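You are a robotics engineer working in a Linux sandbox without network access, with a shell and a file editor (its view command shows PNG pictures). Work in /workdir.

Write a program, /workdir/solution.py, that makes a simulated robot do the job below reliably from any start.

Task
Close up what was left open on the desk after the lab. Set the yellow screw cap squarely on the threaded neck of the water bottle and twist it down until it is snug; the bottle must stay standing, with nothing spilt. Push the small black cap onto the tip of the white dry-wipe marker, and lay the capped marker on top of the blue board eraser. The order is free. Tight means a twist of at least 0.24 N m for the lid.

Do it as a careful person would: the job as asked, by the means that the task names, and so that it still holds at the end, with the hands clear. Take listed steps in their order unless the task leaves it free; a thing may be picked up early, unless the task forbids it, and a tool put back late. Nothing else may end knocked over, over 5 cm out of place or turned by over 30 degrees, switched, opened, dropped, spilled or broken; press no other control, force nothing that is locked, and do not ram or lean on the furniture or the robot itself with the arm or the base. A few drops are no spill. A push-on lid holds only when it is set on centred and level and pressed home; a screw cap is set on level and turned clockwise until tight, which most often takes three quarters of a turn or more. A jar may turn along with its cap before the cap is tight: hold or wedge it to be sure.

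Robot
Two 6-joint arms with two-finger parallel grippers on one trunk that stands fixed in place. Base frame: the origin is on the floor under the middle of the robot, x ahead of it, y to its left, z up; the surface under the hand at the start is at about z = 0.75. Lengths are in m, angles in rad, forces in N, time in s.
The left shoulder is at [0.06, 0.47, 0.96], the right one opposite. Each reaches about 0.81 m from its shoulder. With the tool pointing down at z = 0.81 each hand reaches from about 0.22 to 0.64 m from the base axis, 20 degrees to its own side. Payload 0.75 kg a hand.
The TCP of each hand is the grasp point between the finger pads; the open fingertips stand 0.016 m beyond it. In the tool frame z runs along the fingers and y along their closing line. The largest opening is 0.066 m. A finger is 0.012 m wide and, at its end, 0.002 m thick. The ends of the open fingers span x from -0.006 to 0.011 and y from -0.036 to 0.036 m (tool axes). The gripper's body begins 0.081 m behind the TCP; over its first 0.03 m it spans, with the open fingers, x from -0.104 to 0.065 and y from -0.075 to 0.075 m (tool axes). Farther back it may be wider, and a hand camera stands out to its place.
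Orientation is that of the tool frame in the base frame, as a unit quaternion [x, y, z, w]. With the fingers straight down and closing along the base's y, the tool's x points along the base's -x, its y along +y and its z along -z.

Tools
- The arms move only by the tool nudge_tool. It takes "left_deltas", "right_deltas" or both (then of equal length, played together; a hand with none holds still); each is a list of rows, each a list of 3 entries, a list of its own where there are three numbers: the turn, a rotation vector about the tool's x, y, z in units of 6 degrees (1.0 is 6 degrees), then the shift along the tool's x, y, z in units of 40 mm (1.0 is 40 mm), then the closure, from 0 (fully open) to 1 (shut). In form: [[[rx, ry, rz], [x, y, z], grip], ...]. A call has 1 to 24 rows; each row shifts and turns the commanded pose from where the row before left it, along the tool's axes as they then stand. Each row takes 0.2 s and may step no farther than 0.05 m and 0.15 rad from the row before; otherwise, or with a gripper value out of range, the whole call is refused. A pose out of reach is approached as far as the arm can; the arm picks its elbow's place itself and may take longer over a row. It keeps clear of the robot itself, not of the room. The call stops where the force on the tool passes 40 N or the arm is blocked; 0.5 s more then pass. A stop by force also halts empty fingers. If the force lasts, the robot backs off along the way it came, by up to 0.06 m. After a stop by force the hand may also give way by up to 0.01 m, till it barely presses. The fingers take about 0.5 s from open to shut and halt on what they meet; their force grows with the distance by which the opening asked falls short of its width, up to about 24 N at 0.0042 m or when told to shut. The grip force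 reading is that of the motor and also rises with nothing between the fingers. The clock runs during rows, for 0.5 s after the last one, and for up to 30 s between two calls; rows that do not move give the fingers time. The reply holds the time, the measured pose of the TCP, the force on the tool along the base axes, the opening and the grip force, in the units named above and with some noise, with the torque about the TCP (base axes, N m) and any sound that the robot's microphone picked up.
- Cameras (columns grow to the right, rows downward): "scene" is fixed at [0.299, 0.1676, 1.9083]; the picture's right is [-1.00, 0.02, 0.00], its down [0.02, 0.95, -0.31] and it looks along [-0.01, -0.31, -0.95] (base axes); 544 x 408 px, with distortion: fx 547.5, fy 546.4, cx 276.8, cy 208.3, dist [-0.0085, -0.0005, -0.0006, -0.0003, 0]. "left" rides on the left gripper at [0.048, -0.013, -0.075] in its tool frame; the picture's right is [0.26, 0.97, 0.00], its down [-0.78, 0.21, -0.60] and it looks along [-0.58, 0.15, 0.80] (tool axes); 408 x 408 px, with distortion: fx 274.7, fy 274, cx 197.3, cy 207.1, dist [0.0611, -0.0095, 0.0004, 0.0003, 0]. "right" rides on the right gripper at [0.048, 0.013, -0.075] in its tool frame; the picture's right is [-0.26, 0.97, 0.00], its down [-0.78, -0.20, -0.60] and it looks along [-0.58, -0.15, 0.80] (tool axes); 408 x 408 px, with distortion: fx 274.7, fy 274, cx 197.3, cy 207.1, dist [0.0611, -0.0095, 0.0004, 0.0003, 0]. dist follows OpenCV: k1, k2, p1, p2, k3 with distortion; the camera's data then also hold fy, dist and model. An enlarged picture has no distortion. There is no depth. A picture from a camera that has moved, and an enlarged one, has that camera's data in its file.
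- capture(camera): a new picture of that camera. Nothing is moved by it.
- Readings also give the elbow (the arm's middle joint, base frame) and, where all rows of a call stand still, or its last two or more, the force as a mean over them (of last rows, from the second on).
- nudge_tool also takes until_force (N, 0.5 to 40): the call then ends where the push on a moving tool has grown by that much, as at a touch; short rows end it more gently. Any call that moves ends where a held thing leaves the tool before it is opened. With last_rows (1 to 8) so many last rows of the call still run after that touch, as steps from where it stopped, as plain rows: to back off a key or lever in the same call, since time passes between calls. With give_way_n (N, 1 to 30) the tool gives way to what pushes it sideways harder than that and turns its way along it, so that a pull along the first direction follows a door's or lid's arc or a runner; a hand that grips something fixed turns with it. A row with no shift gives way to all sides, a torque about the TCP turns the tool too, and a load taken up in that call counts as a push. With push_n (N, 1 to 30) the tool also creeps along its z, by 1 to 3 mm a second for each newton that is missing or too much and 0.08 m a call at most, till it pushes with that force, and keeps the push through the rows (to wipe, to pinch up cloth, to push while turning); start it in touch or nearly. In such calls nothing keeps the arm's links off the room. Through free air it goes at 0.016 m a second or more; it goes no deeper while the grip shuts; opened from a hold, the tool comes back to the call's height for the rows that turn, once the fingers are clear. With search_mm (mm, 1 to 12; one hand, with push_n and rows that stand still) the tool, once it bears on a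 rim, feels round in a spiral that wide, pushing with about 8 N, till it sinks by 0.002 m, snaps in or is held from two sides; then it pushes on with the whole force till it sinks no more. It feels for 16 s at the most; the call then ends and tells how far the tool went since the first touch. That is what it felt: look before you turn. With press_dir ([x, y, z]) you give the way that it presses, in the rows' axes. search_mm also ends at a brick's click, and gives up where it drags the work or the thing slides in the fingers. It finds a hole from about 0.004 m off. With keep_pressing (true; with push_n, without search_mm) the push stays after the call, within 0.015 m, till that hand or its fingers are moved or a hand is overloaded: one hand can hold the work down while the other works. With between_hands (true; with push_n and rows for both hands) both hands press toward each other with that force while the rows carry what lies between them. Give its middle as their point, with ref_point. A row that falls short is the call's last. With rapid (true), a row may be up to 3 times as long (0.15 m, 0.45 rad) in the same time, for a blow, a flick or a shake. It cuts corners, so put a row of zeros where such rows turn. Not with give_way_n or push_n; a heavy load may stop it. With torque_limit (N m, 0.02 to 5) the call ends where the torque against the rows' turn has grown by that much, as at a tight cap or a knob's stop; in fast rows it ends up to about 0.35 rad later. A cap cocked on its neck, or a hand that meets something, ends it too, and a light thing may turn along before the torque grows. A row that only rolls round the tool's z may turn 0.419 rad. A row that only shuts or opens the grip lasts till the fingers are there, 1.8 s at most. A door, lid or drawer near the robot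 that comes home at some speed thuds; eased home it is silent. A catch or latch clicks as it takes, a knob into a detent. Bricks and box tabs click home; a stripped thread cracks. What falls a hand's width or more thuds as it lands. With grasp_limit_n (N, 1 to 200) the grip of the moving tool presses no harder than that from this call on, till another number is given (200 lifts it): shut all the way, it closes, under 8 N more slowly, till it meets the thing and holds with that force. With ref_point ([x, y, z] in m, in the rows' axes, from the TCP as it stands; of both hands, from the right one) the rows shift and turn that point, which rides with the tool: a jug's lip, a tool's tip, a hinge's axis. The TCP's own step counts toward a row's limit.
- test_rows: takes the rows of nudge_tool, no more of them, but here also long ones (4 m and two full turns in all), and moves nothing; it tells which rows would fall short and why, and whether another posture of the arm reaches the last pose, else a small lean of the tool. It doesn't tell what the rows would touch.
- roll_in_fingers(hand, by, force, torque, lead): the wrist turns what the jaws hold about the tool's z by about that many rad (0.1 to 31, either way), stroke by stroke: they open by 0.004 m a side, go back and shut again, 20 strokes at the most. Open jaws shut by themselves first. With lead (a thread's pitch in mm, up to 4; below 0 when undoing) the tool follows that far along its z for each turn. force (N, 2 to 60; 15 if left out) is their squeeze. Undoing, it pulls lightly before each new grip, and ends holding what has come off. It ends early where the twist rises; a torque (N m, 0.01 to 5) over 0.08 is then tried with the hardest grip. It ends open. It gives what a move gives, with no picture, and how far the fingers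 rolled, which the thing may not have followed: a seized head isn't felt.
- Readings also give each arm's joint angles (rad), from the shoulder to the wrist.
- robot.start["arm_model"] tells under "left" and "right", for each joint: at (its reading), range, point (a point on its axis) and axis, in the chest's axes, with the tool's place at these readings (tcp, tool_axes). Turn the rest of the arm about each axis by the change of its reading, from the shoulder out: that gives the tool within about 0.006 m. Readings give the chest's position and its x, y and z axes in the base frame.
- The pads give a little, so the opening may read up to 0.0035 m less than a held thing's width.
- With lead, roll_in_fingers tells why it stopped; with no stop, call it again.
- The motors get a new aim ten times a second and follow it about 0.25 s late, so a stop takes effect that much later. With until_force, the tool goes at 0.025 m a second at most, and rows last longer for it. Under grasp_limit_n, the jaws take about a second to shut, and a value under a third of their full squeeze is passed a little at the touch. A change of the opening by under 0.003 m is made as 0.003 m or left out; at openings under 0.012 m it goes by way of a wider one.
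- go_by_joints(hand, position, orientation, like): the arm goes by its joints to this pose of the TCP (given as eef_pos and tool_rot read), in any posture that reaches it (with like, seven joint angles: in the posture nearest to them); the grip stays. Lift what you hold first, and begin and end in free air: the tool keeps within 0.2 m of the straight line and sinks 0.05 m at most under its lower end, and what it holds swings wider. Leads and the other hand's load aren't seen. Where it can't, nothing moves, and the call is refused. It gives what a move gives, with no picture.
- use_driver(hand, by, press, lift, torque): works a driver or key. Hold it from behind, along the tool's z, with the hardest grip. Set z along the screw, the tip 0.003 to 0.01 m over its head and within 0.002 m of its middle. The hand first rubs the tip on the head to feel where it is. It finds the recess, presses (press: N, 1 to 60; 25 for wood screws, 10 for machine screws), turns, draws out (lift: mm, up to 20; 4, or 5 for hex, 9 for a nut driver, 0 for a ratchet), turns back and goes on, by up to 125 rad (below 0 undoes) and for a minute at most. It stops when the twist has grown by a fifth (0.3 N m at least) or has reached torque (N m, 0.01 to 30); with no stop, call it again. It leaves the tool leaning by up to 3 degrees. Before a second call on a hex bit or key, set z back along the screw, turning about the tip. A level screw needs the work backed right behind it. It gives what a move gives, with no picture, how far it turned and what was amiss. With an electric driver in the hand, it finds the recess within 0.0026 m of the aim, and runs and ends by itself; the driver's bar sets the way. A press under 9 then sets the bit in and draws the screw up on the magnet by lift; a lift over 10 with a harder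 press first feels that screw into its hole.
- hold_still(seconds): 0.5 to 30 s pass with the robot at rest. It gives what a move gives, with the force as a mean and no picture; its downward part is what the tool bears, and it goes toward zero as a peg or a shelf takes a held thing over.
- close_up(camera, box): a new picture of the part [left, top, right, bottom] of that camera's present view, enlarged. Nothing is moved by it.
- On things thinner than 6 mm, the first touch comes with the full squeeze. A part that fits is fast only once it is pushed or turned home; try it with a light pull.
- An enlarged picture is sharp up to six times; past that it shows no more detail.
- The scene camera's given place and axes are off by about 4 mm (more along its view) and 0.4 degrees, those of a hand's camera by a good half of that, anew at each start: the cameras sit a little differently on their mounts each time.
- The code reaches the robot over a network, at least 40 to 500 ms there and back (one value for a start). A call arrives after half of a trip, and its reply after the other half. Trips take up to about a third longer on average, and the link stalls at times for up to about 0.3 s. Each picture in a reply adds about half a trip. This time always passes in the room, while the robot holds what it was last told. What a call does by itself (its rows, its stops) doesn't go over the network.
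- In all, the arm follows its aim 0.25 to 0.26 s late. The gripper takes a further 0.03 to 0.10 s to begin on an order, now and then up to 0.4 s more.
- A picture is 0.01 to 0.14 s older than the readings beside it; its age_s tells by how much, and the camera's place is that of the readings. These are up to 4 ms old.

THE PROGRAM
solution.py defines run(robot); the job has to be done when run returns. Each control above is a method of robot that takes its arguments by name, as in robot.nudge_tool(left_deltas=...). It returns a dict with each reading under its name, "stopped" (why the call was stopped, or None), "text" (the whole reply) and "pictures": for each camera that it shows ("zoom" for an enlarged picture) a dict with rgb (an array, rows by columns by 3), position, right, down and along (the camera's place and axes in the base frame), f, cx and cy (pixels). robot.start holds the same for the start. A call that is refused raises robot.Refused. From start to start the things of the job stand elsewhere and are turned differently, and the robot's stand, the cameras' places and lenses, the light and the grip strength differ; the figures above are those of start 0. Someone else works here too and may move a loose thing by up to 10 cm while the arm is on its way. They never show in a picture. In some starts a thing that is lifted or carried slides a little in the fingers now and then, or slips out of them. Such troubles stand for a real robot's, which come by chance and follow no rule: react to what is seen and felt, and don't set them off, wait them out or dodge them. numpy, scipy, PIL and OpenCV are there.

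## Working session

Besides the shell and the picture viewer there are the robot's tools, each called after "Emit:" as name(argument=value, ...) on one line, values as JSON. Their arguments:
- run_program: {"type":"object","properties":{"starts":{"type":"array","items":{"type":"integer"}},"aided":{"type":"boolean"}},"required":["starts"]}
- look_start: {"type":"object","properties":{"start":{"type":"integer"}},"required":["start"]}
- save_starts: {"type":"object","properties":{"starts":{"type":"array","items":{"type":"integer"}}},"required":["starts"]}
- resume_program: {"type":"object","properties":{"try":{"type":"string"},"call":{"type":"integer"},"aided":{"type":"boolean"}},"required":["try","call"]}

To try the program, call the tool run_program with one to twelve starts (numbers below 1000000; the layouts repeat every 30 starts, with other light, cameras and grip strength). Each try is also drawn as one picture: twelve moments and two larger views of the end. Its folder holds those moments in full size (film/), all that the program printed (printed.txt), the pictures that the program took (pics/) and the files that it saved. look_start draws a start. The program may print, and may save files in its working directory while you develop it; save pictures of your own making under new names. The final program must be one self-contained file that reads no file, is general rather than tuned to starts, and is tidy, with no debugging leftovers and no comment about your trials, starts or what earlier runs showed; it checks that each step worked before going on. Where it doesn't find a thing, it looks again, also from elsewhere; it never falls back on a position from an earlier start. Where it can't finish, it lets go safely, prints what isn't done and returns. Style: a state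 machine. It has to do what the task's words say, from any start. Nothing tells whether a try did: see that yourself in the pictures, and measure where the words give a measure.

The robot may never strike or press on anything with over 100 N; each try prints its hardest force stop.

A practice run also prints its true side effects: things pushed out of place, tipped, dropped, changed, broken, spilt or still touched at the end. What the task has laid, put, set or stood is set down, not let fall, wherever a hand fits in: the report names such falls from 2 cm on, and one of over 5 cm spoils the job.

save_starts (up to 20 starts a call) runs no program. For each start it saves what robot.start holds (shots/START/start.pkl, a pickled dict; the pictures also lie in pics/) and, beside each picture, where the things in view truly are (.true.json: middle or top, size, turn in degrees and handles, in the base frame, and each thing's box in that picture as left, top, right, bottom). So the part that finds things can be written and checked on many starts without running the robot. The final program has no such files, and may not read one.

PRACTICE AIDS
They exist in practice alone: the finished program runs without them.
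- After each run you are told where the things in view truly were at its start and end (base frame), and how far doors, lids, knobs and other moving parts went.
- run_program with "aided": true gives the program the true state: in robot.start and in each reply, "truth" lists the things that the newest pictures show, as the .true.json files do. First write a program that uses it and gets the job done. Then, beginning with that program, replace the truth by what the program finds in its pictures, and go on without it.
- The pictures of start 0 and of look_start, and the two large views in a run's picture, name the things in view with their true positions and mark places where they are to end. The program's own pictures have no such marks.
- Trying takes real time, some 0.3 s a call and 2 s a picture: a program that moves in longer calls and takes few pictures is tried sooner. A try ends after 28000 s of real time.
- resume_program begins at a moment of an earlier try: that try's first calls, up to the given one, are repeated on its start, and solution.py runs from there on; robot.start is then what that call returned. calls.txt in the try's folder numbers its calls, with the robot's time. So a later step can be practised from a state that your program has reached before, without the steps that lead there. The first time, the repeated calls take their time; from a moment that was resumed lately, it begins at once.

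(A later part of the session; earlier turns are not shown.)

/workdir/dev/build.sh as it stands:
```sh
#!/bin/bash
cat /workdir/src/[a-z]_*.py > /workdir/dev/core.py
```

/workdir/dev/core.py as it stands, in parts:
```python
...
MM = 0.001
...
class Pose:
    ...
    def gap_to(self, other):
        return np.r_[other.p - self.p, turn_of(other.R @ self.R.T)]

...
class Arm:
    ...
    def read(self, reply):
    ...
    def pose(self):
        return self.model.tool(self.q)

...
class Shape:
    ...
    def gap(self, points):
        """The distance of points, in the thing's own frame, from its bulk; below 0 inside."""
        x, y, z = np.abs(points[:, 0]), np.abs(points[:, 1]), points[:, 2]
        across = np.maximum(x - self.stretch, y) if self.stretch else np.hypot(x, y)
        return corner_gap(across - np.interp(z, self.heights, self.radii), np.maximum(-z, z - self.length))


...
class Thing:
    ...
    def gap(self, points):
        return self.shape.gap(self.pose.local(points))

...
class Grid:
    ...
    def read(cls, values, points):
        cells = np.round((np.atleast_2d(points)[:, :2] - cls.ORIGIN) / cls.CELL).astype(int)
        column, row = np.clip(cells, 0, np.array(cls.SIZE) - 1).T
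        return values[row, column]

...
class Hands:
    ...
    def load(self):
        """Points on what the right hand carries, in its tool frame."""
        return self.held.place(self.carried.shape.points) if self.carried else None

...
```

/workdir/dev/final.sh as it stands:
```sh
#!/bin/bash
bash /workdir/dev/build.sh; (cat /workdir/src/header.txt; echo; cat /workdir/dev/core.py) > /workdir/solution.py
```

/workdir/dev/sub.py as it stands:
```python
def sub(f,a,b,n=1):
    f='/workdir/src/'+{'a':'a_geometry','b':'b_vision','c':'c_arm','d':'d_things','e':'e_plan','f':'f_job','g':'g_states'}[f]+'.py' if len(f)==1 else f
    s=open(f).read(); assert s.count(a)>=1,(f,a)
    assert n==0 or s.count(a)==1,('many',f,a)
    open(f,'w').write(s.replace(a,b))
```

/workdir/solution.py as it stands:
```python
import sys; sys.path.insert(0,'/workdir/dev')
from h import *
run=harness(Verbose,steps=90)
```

```bash
cd /workdir && python - <<'E'
import pickle,numpy as np
np.set_printoptions(precision=2,suppress=True,linewidth=200)
L=pickle.load(open('runs/048_start22/log.pkl','rb'))
for i in list(range(503,548))+list(range(600,642)):
    c,k,r=L[i]
    if c=='nudge_tool':
        print(i,np.round(np.array(r['right_eef_pos'])*1e3,1),'q5 %.2f'%r['right_joint angles'][6],'w %.1f'%(r['right_width']*1e3),np.round(r['right_force'],0),np.array(r['right_wrist_torque']),'left',np.round(np.array(r['left_eef_pos'])*1e3,1),r.get('heard',''))
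E
```

```text
503 [377.7 -98.2 986.1] q5 -2.79 w 30.7 [-1.  0.  4.] [ 0.09 -0.08  0.02] left [382.  -96.2 902. ] 
504 [376.9 -99.  985.9] q5 -2.79 w 30.7 [-1. -1.  0.] [ 0.3  -0.25 -0.03] left [382.  -96.2 902. ] 
505 [ 375.5 -100.8  980.2] q5 -2.79 w 30.7 [7. 7. 5.] [-0.19  0.25  0.02] left [381.8 -96.6 902.3] 
506 [376.6 -99.7 987.8] q5 -2.80 w 30.7 [ 0.  1. -8.] [ 0.02 -0.15 -0.04] left [381.7 -96.6 902.3] 
507 [378.  -98.7 992.5] q5 -2.80 w 30.7 [ -9. -11.  -6.] [ 0.26 -0.24  0.02] left [381.8 -96.6 902.3] 
508 [379.  -97.6 981.7] q5 -2.80 w 30.7 [-11. -12.  -1.] [ 0.15 -0.07 -0.01] left [382.  -96.4 902.3] 
509 [379.8 -96.9 980.7] q5 -2.80 w 30.7 [-10. -12.   8.] [ 0.17 -0.08  0.01] left [382.2 -96.3 902.3] 
510 [379.9 -96.8 979.2] q5 -2.80 w 30.7 [-0. -1. 15.] [-0.37  0.4   0.05] left [382.2 -96.2 902.3] 
511 [379.4 -97.8 975.7] q5 -2.63 w 30.7 [ 9. 10. 24.] [-0.42  0.35  0.12] left [382.  -96.3 902.3] 
512 [378.7 -97.5 975. ] q5 -2.44 w 30.7 [ 7.  5. 23.] [ 0.04 -0.12  0.13] left [381.9 -96.3 902.3] 
513 [376.9 -98.7 974.9] q5 -2.26 w 30.7 [14. 13. 24.] [-0.28 -0.1   0.07] left [380.5 -97.1 902.3] 
514 [ 375.1 -100.4  974.8] q5 -2.07 w 30.7 [ 8.  3. 15.] [ 0.15 -0.13  0.03] left [379.4 -97.8 902.8] 
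515 [ 373.2 -101.   975.1] q5 -1.90 w 30.7 [ -6. -13.   3.] [ 0.21 -0.33  0.12] left [378.1 -98.7 903.5] 
516 [ 374.7 -100.1  974.9] q5 -1.72 w 30.7 [ -8. -17.  -1.] [ 0.27 -0.23  0.06] left [379.1 -97.7 903.5] 
517 [376.4 -99.1 974.6] q5 -1.54 w 30.7 [ -9. -19.  -2.] [ 0.25 -0.23  0.05] left [380.6 -97.2 903.4] 
518 [377.3 -98.6 975.3] q5 -1.37 w 30.7 [ -8. -18.   3.] [-0.31 -0.16  0.15] left [381.1 -96.8 903.3] 
519 [377.6 -98.  974.4] q5 -1.19 w 30.7 [ -9. -21.  -4.] [ 0.03 -0.4   0.06] left [381.4 -96.5 903.3] 
520 [378.1 -97.2 974.7] q5 -1.02 w 30.7 [-10. -22.  -1.] [-0.03 -0.47  0.1 ] left [381.8 -96.3 903.4] 
521 [378.8 -96.7 975.4] q5 -0.85 w 30.7 [-11. -23.  -0.] [-0.16 -0.31  0.13] left [382.3 -95.9 903.6] 
522 [379.8 -95.1 974.9] q5 -0.67 w 30.7 [-10. -22.   2.] [-0.21 -0.34  0.03] left [383.  -95.4 904. ] 
523 [379.9 -95.  974.9] q5 -0.51 w 30.7 [-10. -22.   4.] [-0.12 -0.39  0.12] left [383.1 -95.2 904. ] 
524 [379.6 -94.5 975.1] q5 -0.34 w 31.0 [ -1. -11.  11.] [-0.45  0.    0.15] left [382.6 -95.5 904. ] 
525 [379.3 -94.4 974.6] q5 -0.17 w 31.2 [ -9. -19.   5.] [-0.06 -0.34  0.06] left [382.  -96.  903.9] 
526 [379.7 -94.  974.3] q5 -0.02 w 31.0 [ -5. -14.  10.] [-0.08  0.03  0.26] left [382.  -96.  903.9] 
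527 [379.8 -94.2 974.6] q5 0.02 w 31.0 [ -9. -18.   7.] [-0.03 -0.3   0.17] left [382. -96. 904.] 
528 [380.2 -94.3 974.7] q5 0.06 w 31.0 [-3. -9. 12.] [-0.1  -0.17  0.17] left [382.2 -95.9 903.9] 
529 [380.1 -94.3 974.7] q5 0.11 w 31.0 [-3. -8. 12.] [-0.15 -0.24  0.05] left [382.3 -95.9 904. ] 
530 [381.  -94.6 974.5] q5 0.27 w 31.2 [10.  6. 24.] [-0.49  0.34  0.16] left [382.3 -95.9 903.9] 
531 [380.7 -95.  972.9] q5 0.44 w 31.2 [ 3.  2. 16.] [-0.22 -0.01  0.03] left [381.8 -96.3 903.8] 
532 [380.2 -95.6 970.8] q5 0.60 w 30.2 [10. 10. 23.] [-0.47  0.37  0.12] left [381.5 -96.5 903.8] 
533 [380.  -95.8 970.5] q5 0.76 w 30.2 [ 8. 11. 25.] [-0.45  0.39  0.09] left [381.6 -96.5 903.8] 
534 [380.9 -96.5 970.1] q5 0.93 w 30.2 [ 8.  9. 25.] [-0.26  0.39  0.16] left [382.  -96.4 903.9] 
535 [380.2 -97.8 968. ] q5 1.09 w 30.5 [ 8. 11. 22.] [-0.1   0.42  0.13] left [381.6 -96.7 904. ] 
536 [380.2 -99.1 961.7] q5 1.26 w 28.8 [ 8. 13. 20.] [0.01 0.33 0.2 ] left [381.8 -96.7 904.3] 
537 [380.4 -99.3 960.8] q5 1.30 w 28.6 [ 8. 14. 23.] [-0.19  0.34  0.  ] left [381.8 -96.7 904.3] 
538 [380.  -99.8 957.1] q5 1.48 w 27.6 [ 7. 13. 19.] [-0.18  0.49  0.01] left [381.2 -97.1 904.6] 
539 [ 381.5 -100.8  953.8] q5 1.64 w 27.1 [12. 17. 20.] [-0.01  0.2   0.18] left [382.1 -96.9 904.5] 
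540 [ 381.2 -101.4  951.5] q5 1.81 w 27.1 [11. 17. 21.] [0.   0.17 0.15] left [382.2 -96.9 904.5] 
541 [ 380.4 -101.7  951.5] q5 1.84 w 27.1 [11. 18. 24.] [-0.07  0.28  0.3 ] left [381.9 -97.1 904.6] 
542 [ 379.9 -102.4  951.4] q5 1.89 w 26.9 [10. 17. 20.] [0.04 0.1  0.21] left [381.7 -97.3 904.6] 
543 [ 380.  -103.2  951.7] q5 1.94 w 26.6 [10. 14. 23.] [-0.21  0.48  0.15] left [381.6 -97.4 904.7] 
544 [ 380.1 -103.1  951.9] q5 1.94 w 26.6 [-6. -8. -7.] [-0.04  0.24  0.  ] left [381.4 -97.5 904.8] 
545 [ 381.2 -102.5  953.4] q5 1.94 w 42.7 [-7. -9. -5.] [ 0.16 -0.04  0.02] left [381.7 -97.3 904.8] 
546 [ 383.1 -101.5  988.2] q5 1.94 w 42.7 [-1.  0. -9.] [ 0.25 -0.3   0.01] left [381.7 -97.3 904.8] 
547 [ 383.2 -101.6  989.5] q5 1.94 w 42.7 [ 4.  6. -5.] [ 0.12 -0.08 -0.07] left [381.6 -97.1 905. ] 
600 [ 377.2 -103.1  975.7] q5 -2.80 w 47.8 [11. 13.  2.] [-0.35  0.16  0.04] left [383.6 -99.7 900.2] 
601 [ 378.3 -103.4  975.1] q5 -2.80 w 47.8 [14. 15.  4.] [-0.22  0.3   0.  ] left [383.8 -99.7 900.3] 
602 [ 377.1 -103.4  972.9] q5 -2.80 w 47.8 [13. 15.  3.] [-0.24  0.35  0.05] left [383.8 -99.7 900.3] 
603 [ 377.  -103.5  973. ] q5 -2.80 w 30.5 [7. 8. 0.] [ 0.05 -0.19  0.01] left [383.7 -99.7 900.3] 
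604 [ 376.1 -102.9  972.5] q5 -2.63 w 30.5 [ 6.  6. 12.] [-0.4   0.31  0.07] left [383.6 -99.8 900.3] 
605 [ 375.4 -102.4  972.2] q5 -2.44 w 30.5 [-10. -11.  -1.] [ 0.31 -0.21  0.09] left [ 383.2 -100.2  900.6] 
606 [ 374.7 -102.1  972.4] q5 -2.27 w 30.5 [-13. -13.   0.] [ 0.13 -0.3   0.09] left [ 382.8 -100.5  900.6] 
607 [ 374.9 -101.2  972.2] q5 -2.10 w 30.5 [-14. -16.  -0.] [ 0.13 -0.08  0.07] left [ 382.8 -100.5  900.6] 
608 [ 375.6 -100.2  972. ] q5 -1.93 w 30.5 [-15. -16.  -1.] [0.15 0.02 0.05] left [ 383.2 -100.4  900.7] 
609 [376.2 -99.6 971.8] q5 -1.75 w 30.5 [ -9. -10.  -0.] [-0.18  0.34  0.11] left [ 383.4 -100.4  900.7] 
610 [376.5 -99.1 971.6] q5 -1.58 w 30.5 [-16. -16.  -0.] [0.08 0.04 0.08] left [ 383.3 -100.5  900.7] 
611 [377.4 -98.3 971.5] q5 -1.40 w 30.5 [-15. -16.   0.] [0.03 0.01 0.07] left [ 383.5 -100.4  900.7] 
612 [377.8 -98.  971.3] q5 -1.22 w 30.5 [-14. -15.  -1.] [0.22 0.16 0.05] left [ 383.3 -100.5  900.7] 
613 [378.6 -97.6 971.3] q5 -1.06 w 30.5 [-15. -16.  -0.] [ 0.08 -0.01  0.07] left [ 383.2 -100.6  900.7] 
614 [378.9 -97.7 971.1] q5 -0.89 w 30.5 [-16. -16.   0.] [0.23 0.13 0.07] left [ 383.1 -100.7  900.7] 
615 [379.8 -97.7 970.9] q5 -0.71 w 30.5 [-15. -16.   0.] [0.27 0.16 0.07] left [ 383.1 -100.7  900.7] 
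616 [380.7 -97.7 970.9] q5 -0.55 w 30.5 [-8. -7.  2.] [-0.01  0.28  0.05] left [ 383.1 -100.7  900.7] 
617 [381.7 -98.1 970.8] q5 -0.38 w 30.5 [-9. -6.  1.] [-0.11  0.3   0.06] left [ 383.3 -100.7  900.7] 
618 [382.7 -98.1 970.7] q5 -0.20 w 30.5 [-15. -14.  -0.] [ 0.26 -0.02  0.08] left [ 383.4 -100.6  900.7] 
619 [383.3 -98.6 970.3] q5 -0.03 w 30.5 [-4. -3.  6.] [-0.22  0.42  0.08] left [ 383.4 -100.6  900.7] 
620 [384.6 -98.8 970.5] q5 0.14 w 30.2 [-9. -8.  3.] [ 0.2  -0.12  0.06] left [ 383.8 -100.4  900.7] 
621 [384.9 -99.4 970.1] q5 0.31 w 30.2 [ 3.  4. 13.] [-0.4   0.31  0.03] left [ 383.9 -100.3  900.6] 
622 [ 385.6 -100.1  970.1] q5 0.48 w 30.2 [ 4.  5. 16.] [-0.15  0.2   0.06] left [ 383.9 -100.3  900.6] 
623 [ 385.3 -100.8  969.8] q5 0.66 w 30.2 [-1. -2. 12.] [ 0.08 -0.25  0.1 ] left [ 383.5 -100.5  900.6] 
624 [ 384.8 -102.3  969.7] q5 0.83 w 30.2 [ 8.  8. 17.] [-0.32  0.21  0.09] left [ 383.1 -100.5  900.6] 
625 [ 384.4 -103.   969.4] q5 1.00 w 30.2 [11. 13. 17.] [-0.21  0.03  0.13] left [ 383.  -100.6  900.5] 
626 [ 384.  -104.   969.4] q5 1.16 w 30.2 [ 7.  7. 14.] [-0.32  0.    0.25] left [ 382.7 -100.7  900.5] 
627 [ 383.8 -104.2  969.4] q5 1.21 w 30.2 [ 1. -1.  8.] [ 0.21 -0.22  0.28] left [ 382.6 -100.7  900.6] 
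628 [ 383.7 -104.3  969.3] q5 1.25 w 30.2 [12. 11. 16.] [-0.34  0.43  0.32] left [ 382.6 -100.7  900.6] 
629 [ 383.5 -104.4  969.3] q5 1.30 w 30.2 [12. 11. 17.] [-0.32  0.51  0.36] left [ 382.6 -100.7  900.6] 
630 [ 383.4 -104.4  968.9] q5 1.33 w 30.2 [11. 11. 16.] [-0.43  0.28  0.4 ] left [ 382.6 -100.6  900.6] 
631 [ 383.3 -104.4  968.8] q5 1.38 w 30.2 [ 6.  4. 13.] [-0.35  0.27  0.46] left [ 382.6 -100.6  900.6] 
632 [ 383.2 -104.4  968.8] q5 1.42 w 30.2 [ 7.  4. 14.] [-0.34  0.21  0.54] left [ 382.7 -100.5  900.6] 
633 [ 384.1 -104.2  969.9] q5 1.41 w 30.2 [-16. -19. -10.] [ 0.42 -0.2   0.06] left [ 383.2 -100.5  901.4] 
634 [ 384.3 -104.   970.1] q5 1.41 w 30.2 [-14. -17.  -8.] [ 0.33 -0.25  0.08] left [ 383.5 -100.3  901.6] 
635 [ 384.8 -103.2  971.3] q5 1.42 w 30.2 [-10. -12.  -4.] [ 0.21 -0.18  0.03] left [383.6 -99.5 899.7] 
636 [ 385.  -103.   971.6] q5 1.42 w 30.2 [ -8. -10.  -3.] [ 0.23 -0.19  0.05] left [383.  -98.5 893.6] 
637 [ 385.1 -102.9  972.1] q5 1.42 w 30.2 [-1. -2.  0.] [ 0.06 -0.07  0.03] left [384.8 -38.8 898.2] 
638 [ 384.7 -103.1  975.4] q5 1.41 w 30.2 [-13. -14. -11.] [ 0.26 -0.29 -0.03] left [384.7 -38.7 898.3] 
639 [ 385.  -103.   975.7] q5 1.41 w 47.3 [-3. -3. -3.] [-0.16  0.26  0.03] left [384.7 -38.5 898.5] 
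640 [ 386.7 -102.2 1023.1] q5 1.41 w 47.3 [-5. -5. -9.] [ 0.2  -0.3  -0.01] left [384.4 -38.4 898.9] 
```

```bash
cd /workdir && cat dev/sub.py && cd dev && python - <<'E'
from sub import sub
sub('c',"""            gap = self.pose.gap_to(above)
            if np.linalg.norm(weight @ gap) > 6 * MM or not -4 * MM < gap[2] < height - 1.5 * MM:
""","""            gap, leeway = self.pose.gap_to(above), max(4, 2 + 2 * attempt) * MM
            if np.linalg.norm(weight @ gap) > 6 * MM or not -leeway < gap[2] < height - 1.5 * MM:
""")
E
cd /workdir; bash dev/build.sh; grep -n "leeway" dev/core.py; printf "import sys; sys.path.insert(0,'/workdir/dev')\nfrom h import *\nrun=harness(Verbose,resume=('048_start22',357),until='shift_bottle')\n" > solution.py
```

```text
def sub(f,a,b,n=1):
    f='/workdir/src/'+{'a':'a_geometry','b':'b_vision','c':'c_arm','d':'d_things','e':'e_plan','f':'f_job','g':'g_states'}[f]+'.py' if len(f)==1 else f
    s=open(f).read(); assert s.count(a)>=1,(f,a)
    assert n==0 or s.count(a)==1,('many',f,a)
    open(f,'w').write(s.replace(a,b))
794:            gap, leeway = self.pose.gap_to(above), max(4, 2 + 2 * attempt) * MM
795:            if np.linalg.norm(weight @ gap) > 6 * MM or not -leeway < gap[2] < height - 1.5 * MM:
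```

Emit:
resume_program(try="048_start22", call=357, aided=true)

```text
start 22: the program ran to its end; ended at 488 s after 97 calls; force stops 0; side effects: spare water was pushed out of place; picture: runs/049_start22/film.png
truly, at the start (base frame, m): dry-wipe marker middle [0.541, -0.073, 0.758], turned -45.0 degrees; board eraser middle [0.393, -0.235, 0.764], turned -61.0 degrees; water bottle middle [0.303, -0.348, 0.856], turned -56.0 degrees; microphone mute key middle [0.264, -0.539, 0.925], slid to -0.0 (shut 0.0, open 0.002); microphone head middle [0.264, -0.539, 0.87], turned to -0.0 degrees (shut 0.0, open 35.0); monitor screen middle [0.565, -0.657, 1.033], turned to -0.0 degrees (shut 0.0, open 15.0); lid middle [0.241, -0.311, 0.756], turned -45.0 degrees; desk microphone middle [0.264, -0.539, 0.8], turned -45.0 degrees; kit leaflet middle [0.386, -0.442, 0.751], its own corners [[0.296, -0.453, 0.75], [0.366, -0.531, 0.751], [0.476, -0.432, 0.75], [0.406, -0.354, 0.75]], 100% lying open
truly, at the end (base frame, m): dry-wipe marker middle [0.39, -0.23, 0.787], turned 29.0 degrees; board eraser middle [0.393, -0.235, 0.764], turned -61.0 degrees; water bottle middle [0.38, -0.101, 0.856], turned -54.0 degrees; lid middle [0.38, -0.101, 0.96], turned 80.0 degrees; marker cap middle [0.362, -0.182, 0.788], turned -151.0 degrees; top left desk drawer middle [0.503, -0.165, 0.614], slid to 0.0 (shut 0.0, open 0.4); kit leaflet middle [0.386, -0.442, 0.751], its own corners [[0.296, -0.453, 0.75], [0.366, -0.531, 0.751], [0.476, -0.432, 0.75], [0.406, -0.354, 0.75]], 100% lying open; phone home key middle [0.504, -0.433, 0.761], slid to -0.0 (shut 0.0, open 0.002)
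truly, parts that move: microphone mute key slides from 0 (shut) to 2 (open) mm: -0 at the start, -0 to -0 on the way, -0 at the end; microphone head turns from 0 (shut) to 35 (open) degrees: -0 at the start, -0 to -0 on the way, -0 at the end; monitor screen turns from 0 (shut) to 15 (open) degrees: -0 at the start, -0 to -0 on the way, -0 at the end; phone home key slides from 0 (shut) to 2 (open) mm: -0 at the start, -0 to -0 on the way, -0 at the end; top left desk drawer slides from 0 (shut) to 400 (open) mm: 0 at the start, 0 to 0 on the way, 0 at the end; blue car rear right wheel turns from 0 (shut) to 360 (open) degrees: 2.1 at the start, 2.1 to 2.1 on the way, 2.1 at the end; middle left desk drawer slides from 0 (shut) to 400 (open) mm: 0 at the start, 0 to 0 on the way, 0 at the end
```

```bash
cd /workdir; ls runs | tail -3; grep -n "leeway" src/c_arm.py; cut -c1-200 runs/049_start22/out.txt
```

```text
048_start22
048_start513
049_start22
256:            gap, leeway = self.pose.gap_to(above), max(4, 2 + 2 * attempt) * MM
257:            if np.linalg.norm(weight @ gap) > 6 * MM or not -leeway < gap[2] < height - 1.5 * MM:
== set_lid_on call 357 t 0 real 0
      look 362 right True [ 0.14  0.25 -0.09] [-0.01 -0.01  0.01]
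      fit 363 fit_resting [-0.25  0.31  0.  ] [ 0.  0. -0.] 1.00 0.99
      look 366 right True [0.31 0.13 0.08] [-0.01 -0.02  0.05]
      fit 367 fit_resting [0.03 0.11 0.  ] [ 0.  0. -0.] 1.00 0.99
      settle True in 7 375 err [-0.71 -0.18 -0.49] [-0.26  0.18  0.08] F [-6.6, -6.1, 2.6] T [0.26, -0.31, -0.11] w 0.0461
      grip 376 0.0307 23.0
      fit 378 fit_in_hand [0.08 0.12 0.13] [0.   0.34 0.  ] 0.74 0.99
      in hand True moved [ 0.12 -0.12 -0.13] [ 0.   -0.34 -0.  ] middle [ 246.56 -306.96  804.93] tilt 0.2 az 162
      truth screw cap [0.244, -0.309, 0.805] yaw -45.0 tilt 1 [0.798, 0.811] 
      look 383 right False [0. 0. 0.] [0. 0. 0.]
      fit 384 fit_resting [-0.54 -2.69  0.  ] [0. 0. 0.] 0.93 0.95
      fit 386 fit_in_hand [0.09 0.   0.12] [-0.27  0.45 -0.  ] 0.73 0.99
      in hand True moved [ 0.14  0.05 -0.12] [-0.01 -0.52 -0.  ] middle [383.21 -96.04 982.19] tilt 0.6 az 39
      truth screw cap [0.381, -0.099, 0.982] yaw -15.0 tilt 0 [0.975, 0.988] 
      look 387 right False [0. 0. 0.] [0. 0. 0.]
      fit 388 fit_resting [0.21 0.41 0.  ] [ 0.  0. -0.] 0.81 0.94
      hover False in 13 401 err [ 1.98  1.5  10.82] [ 0.34 -0.67  0.06] F [-10.1, -12.5, -7.1] T [0.24, -0.23, 0.02] w 0.0307
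      hover True in 4 407 err [ 0.21 -0.11  6.16] [ 0.51 -0.6  -0.13] F [5.8, 7.9, 5.6] T [-0.34, 0.18, -0.02] w 0.0307
== screw_lid call 408 t 420.9 real 136
      look 449 right True [-0.08  0.39 -0.12] [-0.04 -0.02  0.03]
      fit 450 fit_resting [0.52 1.13 0.  ] [0. 0. 0.] 1.00 0.90
== shift_bottle call 454 t 487.6 real 279
== end call 454 t 487.6 real 279
```

```bash
cd /workdir && python - <<'E'
import pickle,numpy as np
np.set_printoptions(precision=3,suppress=True,linewidth=200)
L=pickle.load(open('runs/049_start22/log.pkl','rb'))
for i in range(385,445):
    c,k,r=L[i-357]
    if c=='nudge_tool':
        print(i,len(k.get('right_deltas',[])),np.round(np.array(r['right_eef_pos'])*1e3,1),np.array(r['right_joint angles'])[[0,1,3,4,5,6]],'w %.1f'%(r['right_width']*1e3),np.round(r['right_force'],0),r['right_wrist_torque'][2], np.round(np.array(r['left_eef_pos'])*1e3,1))
E
```

```text
385 5 [376.1 -97.4 994.7] [ 0.867  0.447  1.161  0.     1.506 -2.796] w 30.7 [15. 18.  5.] -0.04 [382.  -96.  901.5]
389 4 [377.  -98.5 985.1] [ 0.867  0.438  1.206 -0.007  1.459 -2.796] w 30.7 [16. 19.  4.] -0.01 [382.  -96.  901.5]
390 2 [377.2 -98.6 982.3] [ 0.866  0.433  1.222 -0.005  1.438 -2.796] w 30.7 [ 9. 11. 14.] -0.01 [382.1 -95.9 901.4]
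391 3 [376.6 -99.5 984.2] [ 0.866  0.431  1.22  -0.007  1.447 -2.789] w 30.7 [ 5.  5. -5.] 0.04 [382.  -96.  901.5]
392 2 [375.5 -99.2 983.7] [ 0.866  0.431  1.22  -0.002  1.447 -2.793] w 30.7 [-6. -7. -3.] -0.01 [382.  -96.  901.5]
393 2 [374.5 -99.9 980.6] [ 0.866  0.431  1.23   0.     1.442 -2.793] w 30.7 [5. 7. 6.] 0.01 [382.  -96.  901.5]
394 3 [ 375.6 -100.2  985.7] [ 0.866  0.426  1.223 -0.003  1.447 -2.796] w 30.7 [ 1.  0. -8.] -0.04 [382.  -96.  901.5]
395 2 [376.2 -99.3 984.5] [ 0.866  0.426  1.227 -0.005  1.436 -2.796] w 30.7 [7. 8. 6.] -0.01 [382.  -96.  901.5]
396 2 [ 375.7 -100.4  984.3] [ 0.867  0.426  1.227 -0.009  1.442 -2.794] w 30.7 [1. 0. 1.] 0.06 [382.  -96.  901.5]
397 2 [375.2 -99.9 984.2] [ 0.867  0.426  1.229 -0.005  1.443 -2.794] w 30.7 [1. 2. 2.] 0.05 [382.  -96.  901.5]
398 2 [374.5 -99.7 983.9] [ 0.867  0.426  1.229 -0.002  1.443 -2.794] w 30.7 [5. 4. 4.] 0.01 [382.  -96.  901.5]
399 2 [ 373.8 -100.8  981.3] [ 0.867  0.426  1.237 -0.002  1.442 -2.794] w 30.7 [7. 9. 6.] 0.02 [381.8 -96.1 901.5]
400 3 [ 375.2 -100.2  987. ] [ 0.867  0.424  1.22  -0.005  1.45  -2.794] w 30.7 [ 1.  0. -8.] 0.04 [381.8 -96.2 901.5]
401 2 [376.3 -99.  991.8] [ 0.867  0.424  1.204 -0.007  1.461 -2.794] w 30.7 [-10. -12.  -7.] 0.02 [381.8 -96.2 901.5]
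402 3 [377.  -98.6 982.2] [ 0.867  0.445  1.204 -0.009  1.463 -2.794] w 30.7 [-13. -13.  -2.] -0.02 [381.8 -96.2 901.5]
403 3 [377.5 -98.1 981.8] [ 0.867  0.449  1.201 -0.01   1.461 -2.794] w 30.7 [-10. -12.   9.] 0.03 [382.2 -95.9 901.4]
404 3 [375.7 -98.1 991.1] [ 0.867  0.422  1.211 -0.002  1.45  -2.796] w 30.7 [14. 19.  5.] -0.07 [382.2 -95.9 901.6]
405 3 [376.  -97.9 991.7] [ 0.867  0.415  1.22  -0.002  1.44  -2.796] w 30.7 [15. 18.  3.] -0.04 [382.2 -96.  901.6]
406 2 [ 374.8 -100.   989.2] [ 0.867  0.415  1.229 -0.003  1.443 -2.791] w 30.7 [7. 8. 5.] 0.01 [382.1 -96.  901.6]
407 2 [ 374.5 -100.6  987. ] [ 0.867  0.415  1.236 -0.003  1.438 -2.791] w 30.7 [6. 8. 6.] -0.02 [382.1 -96.  901.6]
408 3 [ 374.6 -100.1  975.8] [ 0.867  0.438  1.236 -0.003  1.438 -2.791] w 30.7 [-0.  2.  7.] 0.0 [381.8 -96.2 901.7]
409 4 [374.1 -99.8 975.6] [ 0.867  0.438  1.236  0.     1.436 -2.625] w 30.7 [ 2.  4. 16.] 0.03 [381.8 -96.2 901.6]
410 4 [373.9 -98.9 975.3] [ 0.869  0.436  1.241 -0.003  1.429 -2.447] w 30.7 [-0.  1. 15.] 0.08 [381.8 -96.2 901.6]
411 4 [373.5 -98.6 975.3] [ 0.871  0.436  1.241 -0.003  1.429 -2.269] w 30.7 [-4. -3.  9.] 0.05 [381.5 -96.5 901.6]
412 4 [373.  -98.  975.2] [ 0.873  0.436  1.241 -0.007  1.429 -2.093] w 30.7 [-3. -3. 11.] 0.07 [381.2 -96.7 901.6]
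413 4 [373.1 -97.5 975.2] [ 0.874  0.443  1.23  -0.009  1.44  -1.916] w 30.7 [-11. -12.   1.] 0.06 [381.1 -96.8 901.7]
414 4 [374.1 -96.5 974.9] [ 0.874  0.452  1.216 -0.009  1.449 -1.744] w 30.7 [-12. -14.  -1.] 0.06 [381.6 -96.6 901.6]
415 4 [374.9 -95.8 974.9] [ 0.876  0.456  1.21  -0.012  1.45  -1.56 ] w 30.7 [-12. -13.   1.] 0.07 [381.8 -96.4 901.6]
416 4 [375.2 -95.4 974.7] [ 0.876  0.457  1.208 -0.012  1.45  -1.386] w 30.7 [-11. -12.   3.] 0.06 [381.7 -96.5 901.6]
417 4 [375.6 -95.3 974.7] [ 0.876  0.463  1.201 -0.012  1.457 -1.216] w 30.7 [-12. -13.  -1.] 0.09 [381.5 -96.6 901.7]
418 4 [376.5 -94.4 974.6] [ 0.874  0.471  1.187 -0.009  1.468 -1.047] w 30.7 [-13. -13.  -2.] 0.07 [381.7 -96.5 901.7]
419 4 [377.4 -94.1 974.3] [ 0.873  0.476  1.178 -0.009  1.475 -0.874] w 30.7 [-12. -11.   1.] 0.04 [381.8 -96.5 901.7]
420 4 [378.  -94.3 974.1] [ 0.871  0.48   1.173 -0.007  1.48  -0.705] w 30.7 [-11. -13.   3.] 0.05 [381.6 -96.5 901.6]
421 4 [378.7 -94.4 974.1] [ 0.869  0.482  1.171 -0.003  1.48  -0.536] w 30.7 [-11. -13.   4.] 0.08 [381.6 -96.5 901.6]
422 4 [379.6 -94.5 973.8] [ 0.866  0.483  1.169  0.     1.48  -0.361] w 30.7 [ 2.  3. 14.] 0.06 [381.8 -96.4 901.6]
423 4 [380.3 -94.7 973.7] [ 0.864  0.485  1.168  0.003  1.48  -0.197] w 30.7 [-10. -11.   7.] 0.1 [381.8 -96.4 901.6]
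424 4 [380.9 -95.  973.7] [ 0.86   0.485  1.166  0.005  1.48  -0.024] w 30.7 [-2. -2. 11.] 0.04 [381.8 -96.3 901.6]
425 4 [381.5 -95.5 973.4] [0.857 0.485 1.166 0.009 1.48  0.143] w 30.7 [ 1.  1. 15.] 0.07 [381.8 -96.3 901.6]
426 4 [382.1 -96.  973.3] [0.855 0.485 1.168 0.012 1.478 0.316] w 30.7 [-3. -3. 13.] 0.07 [382.  -96.2 901.6]
427 4 [382.5 -96.5 973.3] [0.853 0.48  1.175 0.014 1.471 0.485] w 30.7 [ 9. 10. 22.] 0.11 [382.  -96.1 901.6]
428 4 [382.8 -97.2 973.2] [0.852 0.48  1.176 0.014 1.471 0.656] w 30.7 [-4. -3. 13.] 0.07 [382.  -96.2 901.6]
429 4 [383.1 -97.8 973. ] [0.85  0.48  1.178 0.016 1.471 0.831] w 30.7 [ 6.  8. 20.] 0.09 [382.3 -95.9 901.6]
430 4 [382.8 -98.8 972.9] [0.848 0.473 1.19  0.016 1.461 1.   ] w 30.7 [ 7. 10. 24.] 0.09 [382.1 -96.1 901.6]
431 4 [382.5 -99.6 972.8] [0.845 0.468 1.197 0.023 1.456 1.173] w 30.7 [ 4.  6. 20.] 0.14 [382.1 -96.1 901.6]
432 4 [ 382.3 -100.1  972.5] [0.845 0.461 1.211 0.023 1.443 1.342] w 30.7 [ 8. 10. 24.] 0.14 [382.1 -96.1 901.6]
433 4 [ 382.1 -100.6  972.4] [0.845 0.459 1.213 0.023 1.445 1.506] w 30.5 [ 6.  8. 20.] 0.24 [382.1 -96.1 901.6]
434 4 [ 381.5 -101.1  972.4] [0.845 0.454 1.222 0.021 1.436 1.553] w 30.7 [ 9. 11. 22.] 0.31 [381.9 -96.2 901.6]
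435 4 [ 381.3 -101.3  972.4] [0.845 0.45  1.229 0.023 1.429 1.59 ] w 30.7 [10. 12. 22.] 0.33 [381.8 -96.2 901.6]
436 4 [ 381.  -101.6  972.5] [0.846 0.45  1.229 0.021 1.431 1.635] w 30.7 [10. 12. 20.] 0.36 [381.7 -96.5 901.6]
437 4 [ 380.4 -102.   972.5] [0.846 0.45  1.229 0.019 1.435 1.679] w 30.7 [-5. -5.  8.] 0.36 [381.4 -96.7 901.7]
438 4 [ 380.5 -102.   972.4] [0.846 0.449 1.232 0.019 1.431 1.717] w 30.7 [11. 14. 21.] 0.44 [381.6 -96.6 901.7]
439 4 [ 380.3 -102.1  972.4] [0.846 0.447 1.234 0.021 1.429 1.758] w 30.7 [11. 15. 20.] 0.47 [381.5 -96.6 901.7]
440 4 [ 380.1 -102.3  972.3] [0.846 0.445 1.236 0.021 1.428 1.803] w 30.7 [ 7.  8. 17.] 0.56 [381.5 -96.7 901.7]
441 2 [ 380.2 -102.2  972.6] [0.846 0.452 1.225 0.019 1.44  1.799] w 30.7 [ -9. -11.  -8.] 0.02 [381.3 -96.9 902. ]
442 0 [ 380.2 -102.   972.6] [0.846 0.452 1.225 0.019 1.44  1.799] w 30.7 [ -9.  -9. -10.] 0.03 [381.3 -96.6 901.9]
443 0 [ 380.5 -101.9  972.7] [0.846 0.452 1.223 0.017 1.44  1.799] w 30.7 [-7. -8. -8.] 0.0 [381.7 -95.8 899. ]
444 0 [ 380.6 -101.8  972.9] [0.846 0.452 1.223 0.017 1.44  1.799] w 30.7 [-6. -7. -7.] 0.01 [381.3 -94.4 894. ]
```

```bash
cd /workdir && python dev/lint.py; bash dev/final.sh && python -c "import ast,sys; ast.parse(open('solution.py').read())" && cp solution.py dev/final_050.py && cp -r src src_bak_050 && wc solution.py && head -30 solution.py && grep -n "open(\|pickle\|truth\|sys\.\|import " solution.py
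```

```text
once: ['__matmul__', 'data']
never read: ['data']
beside_clip {'eye'}
is_yellow {'wood'}
is_blue {'wood'}
  2427  13209 114676 solution.py
"""Caps the marker and lays it on the eraser, and screws the cap onto the water bottle.

The desk's wood grain is mapped with the scene camera and tells each hand camera where it truly is.
Things are found by colour and measured by fitting their outlines. The right hand stands the marker
up, sets its cap on, presses it home and lays the marker on the eraser. It then brings the bottle
within reach of the left hand, which steadies it while the screw cap is turned tight, and carries it back.

`Job` is the state machine. A step that fails raises `Setback`; the hands then let go safely, all
things are looked for anew, and the next step is chosen from what is seen.
"""

import copy
from collections import namedtuple
from contextlib import contextmanager, suppress
from functools import lru_cache

import cv2
import numpy as np
from scipy.optimize import least_squares
from scipy.sparse.csgraph import dijkstra
from scipy.spatial import cKDTree
from scipy.spatial.transform import Rotation

MM = 0.001
DEG = np.pi / 180
DESK_Z = 0.75
UP = np.array([0.0, 0.0, 1.0])


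class Setback(Exception):
12:import copy
13:from collections import namedtuple
14:from contextlib import contextmanager, suppress
15:from functools import lru_cache
17:import cv2
18:import numpy as np
19:from scipy.optimize import least_squares
20:from scipy.sparse.csgraph import dijkstra
21:from scipy.spatial import cKDTree
22:from scipy.spatial.transform import Rotation
```

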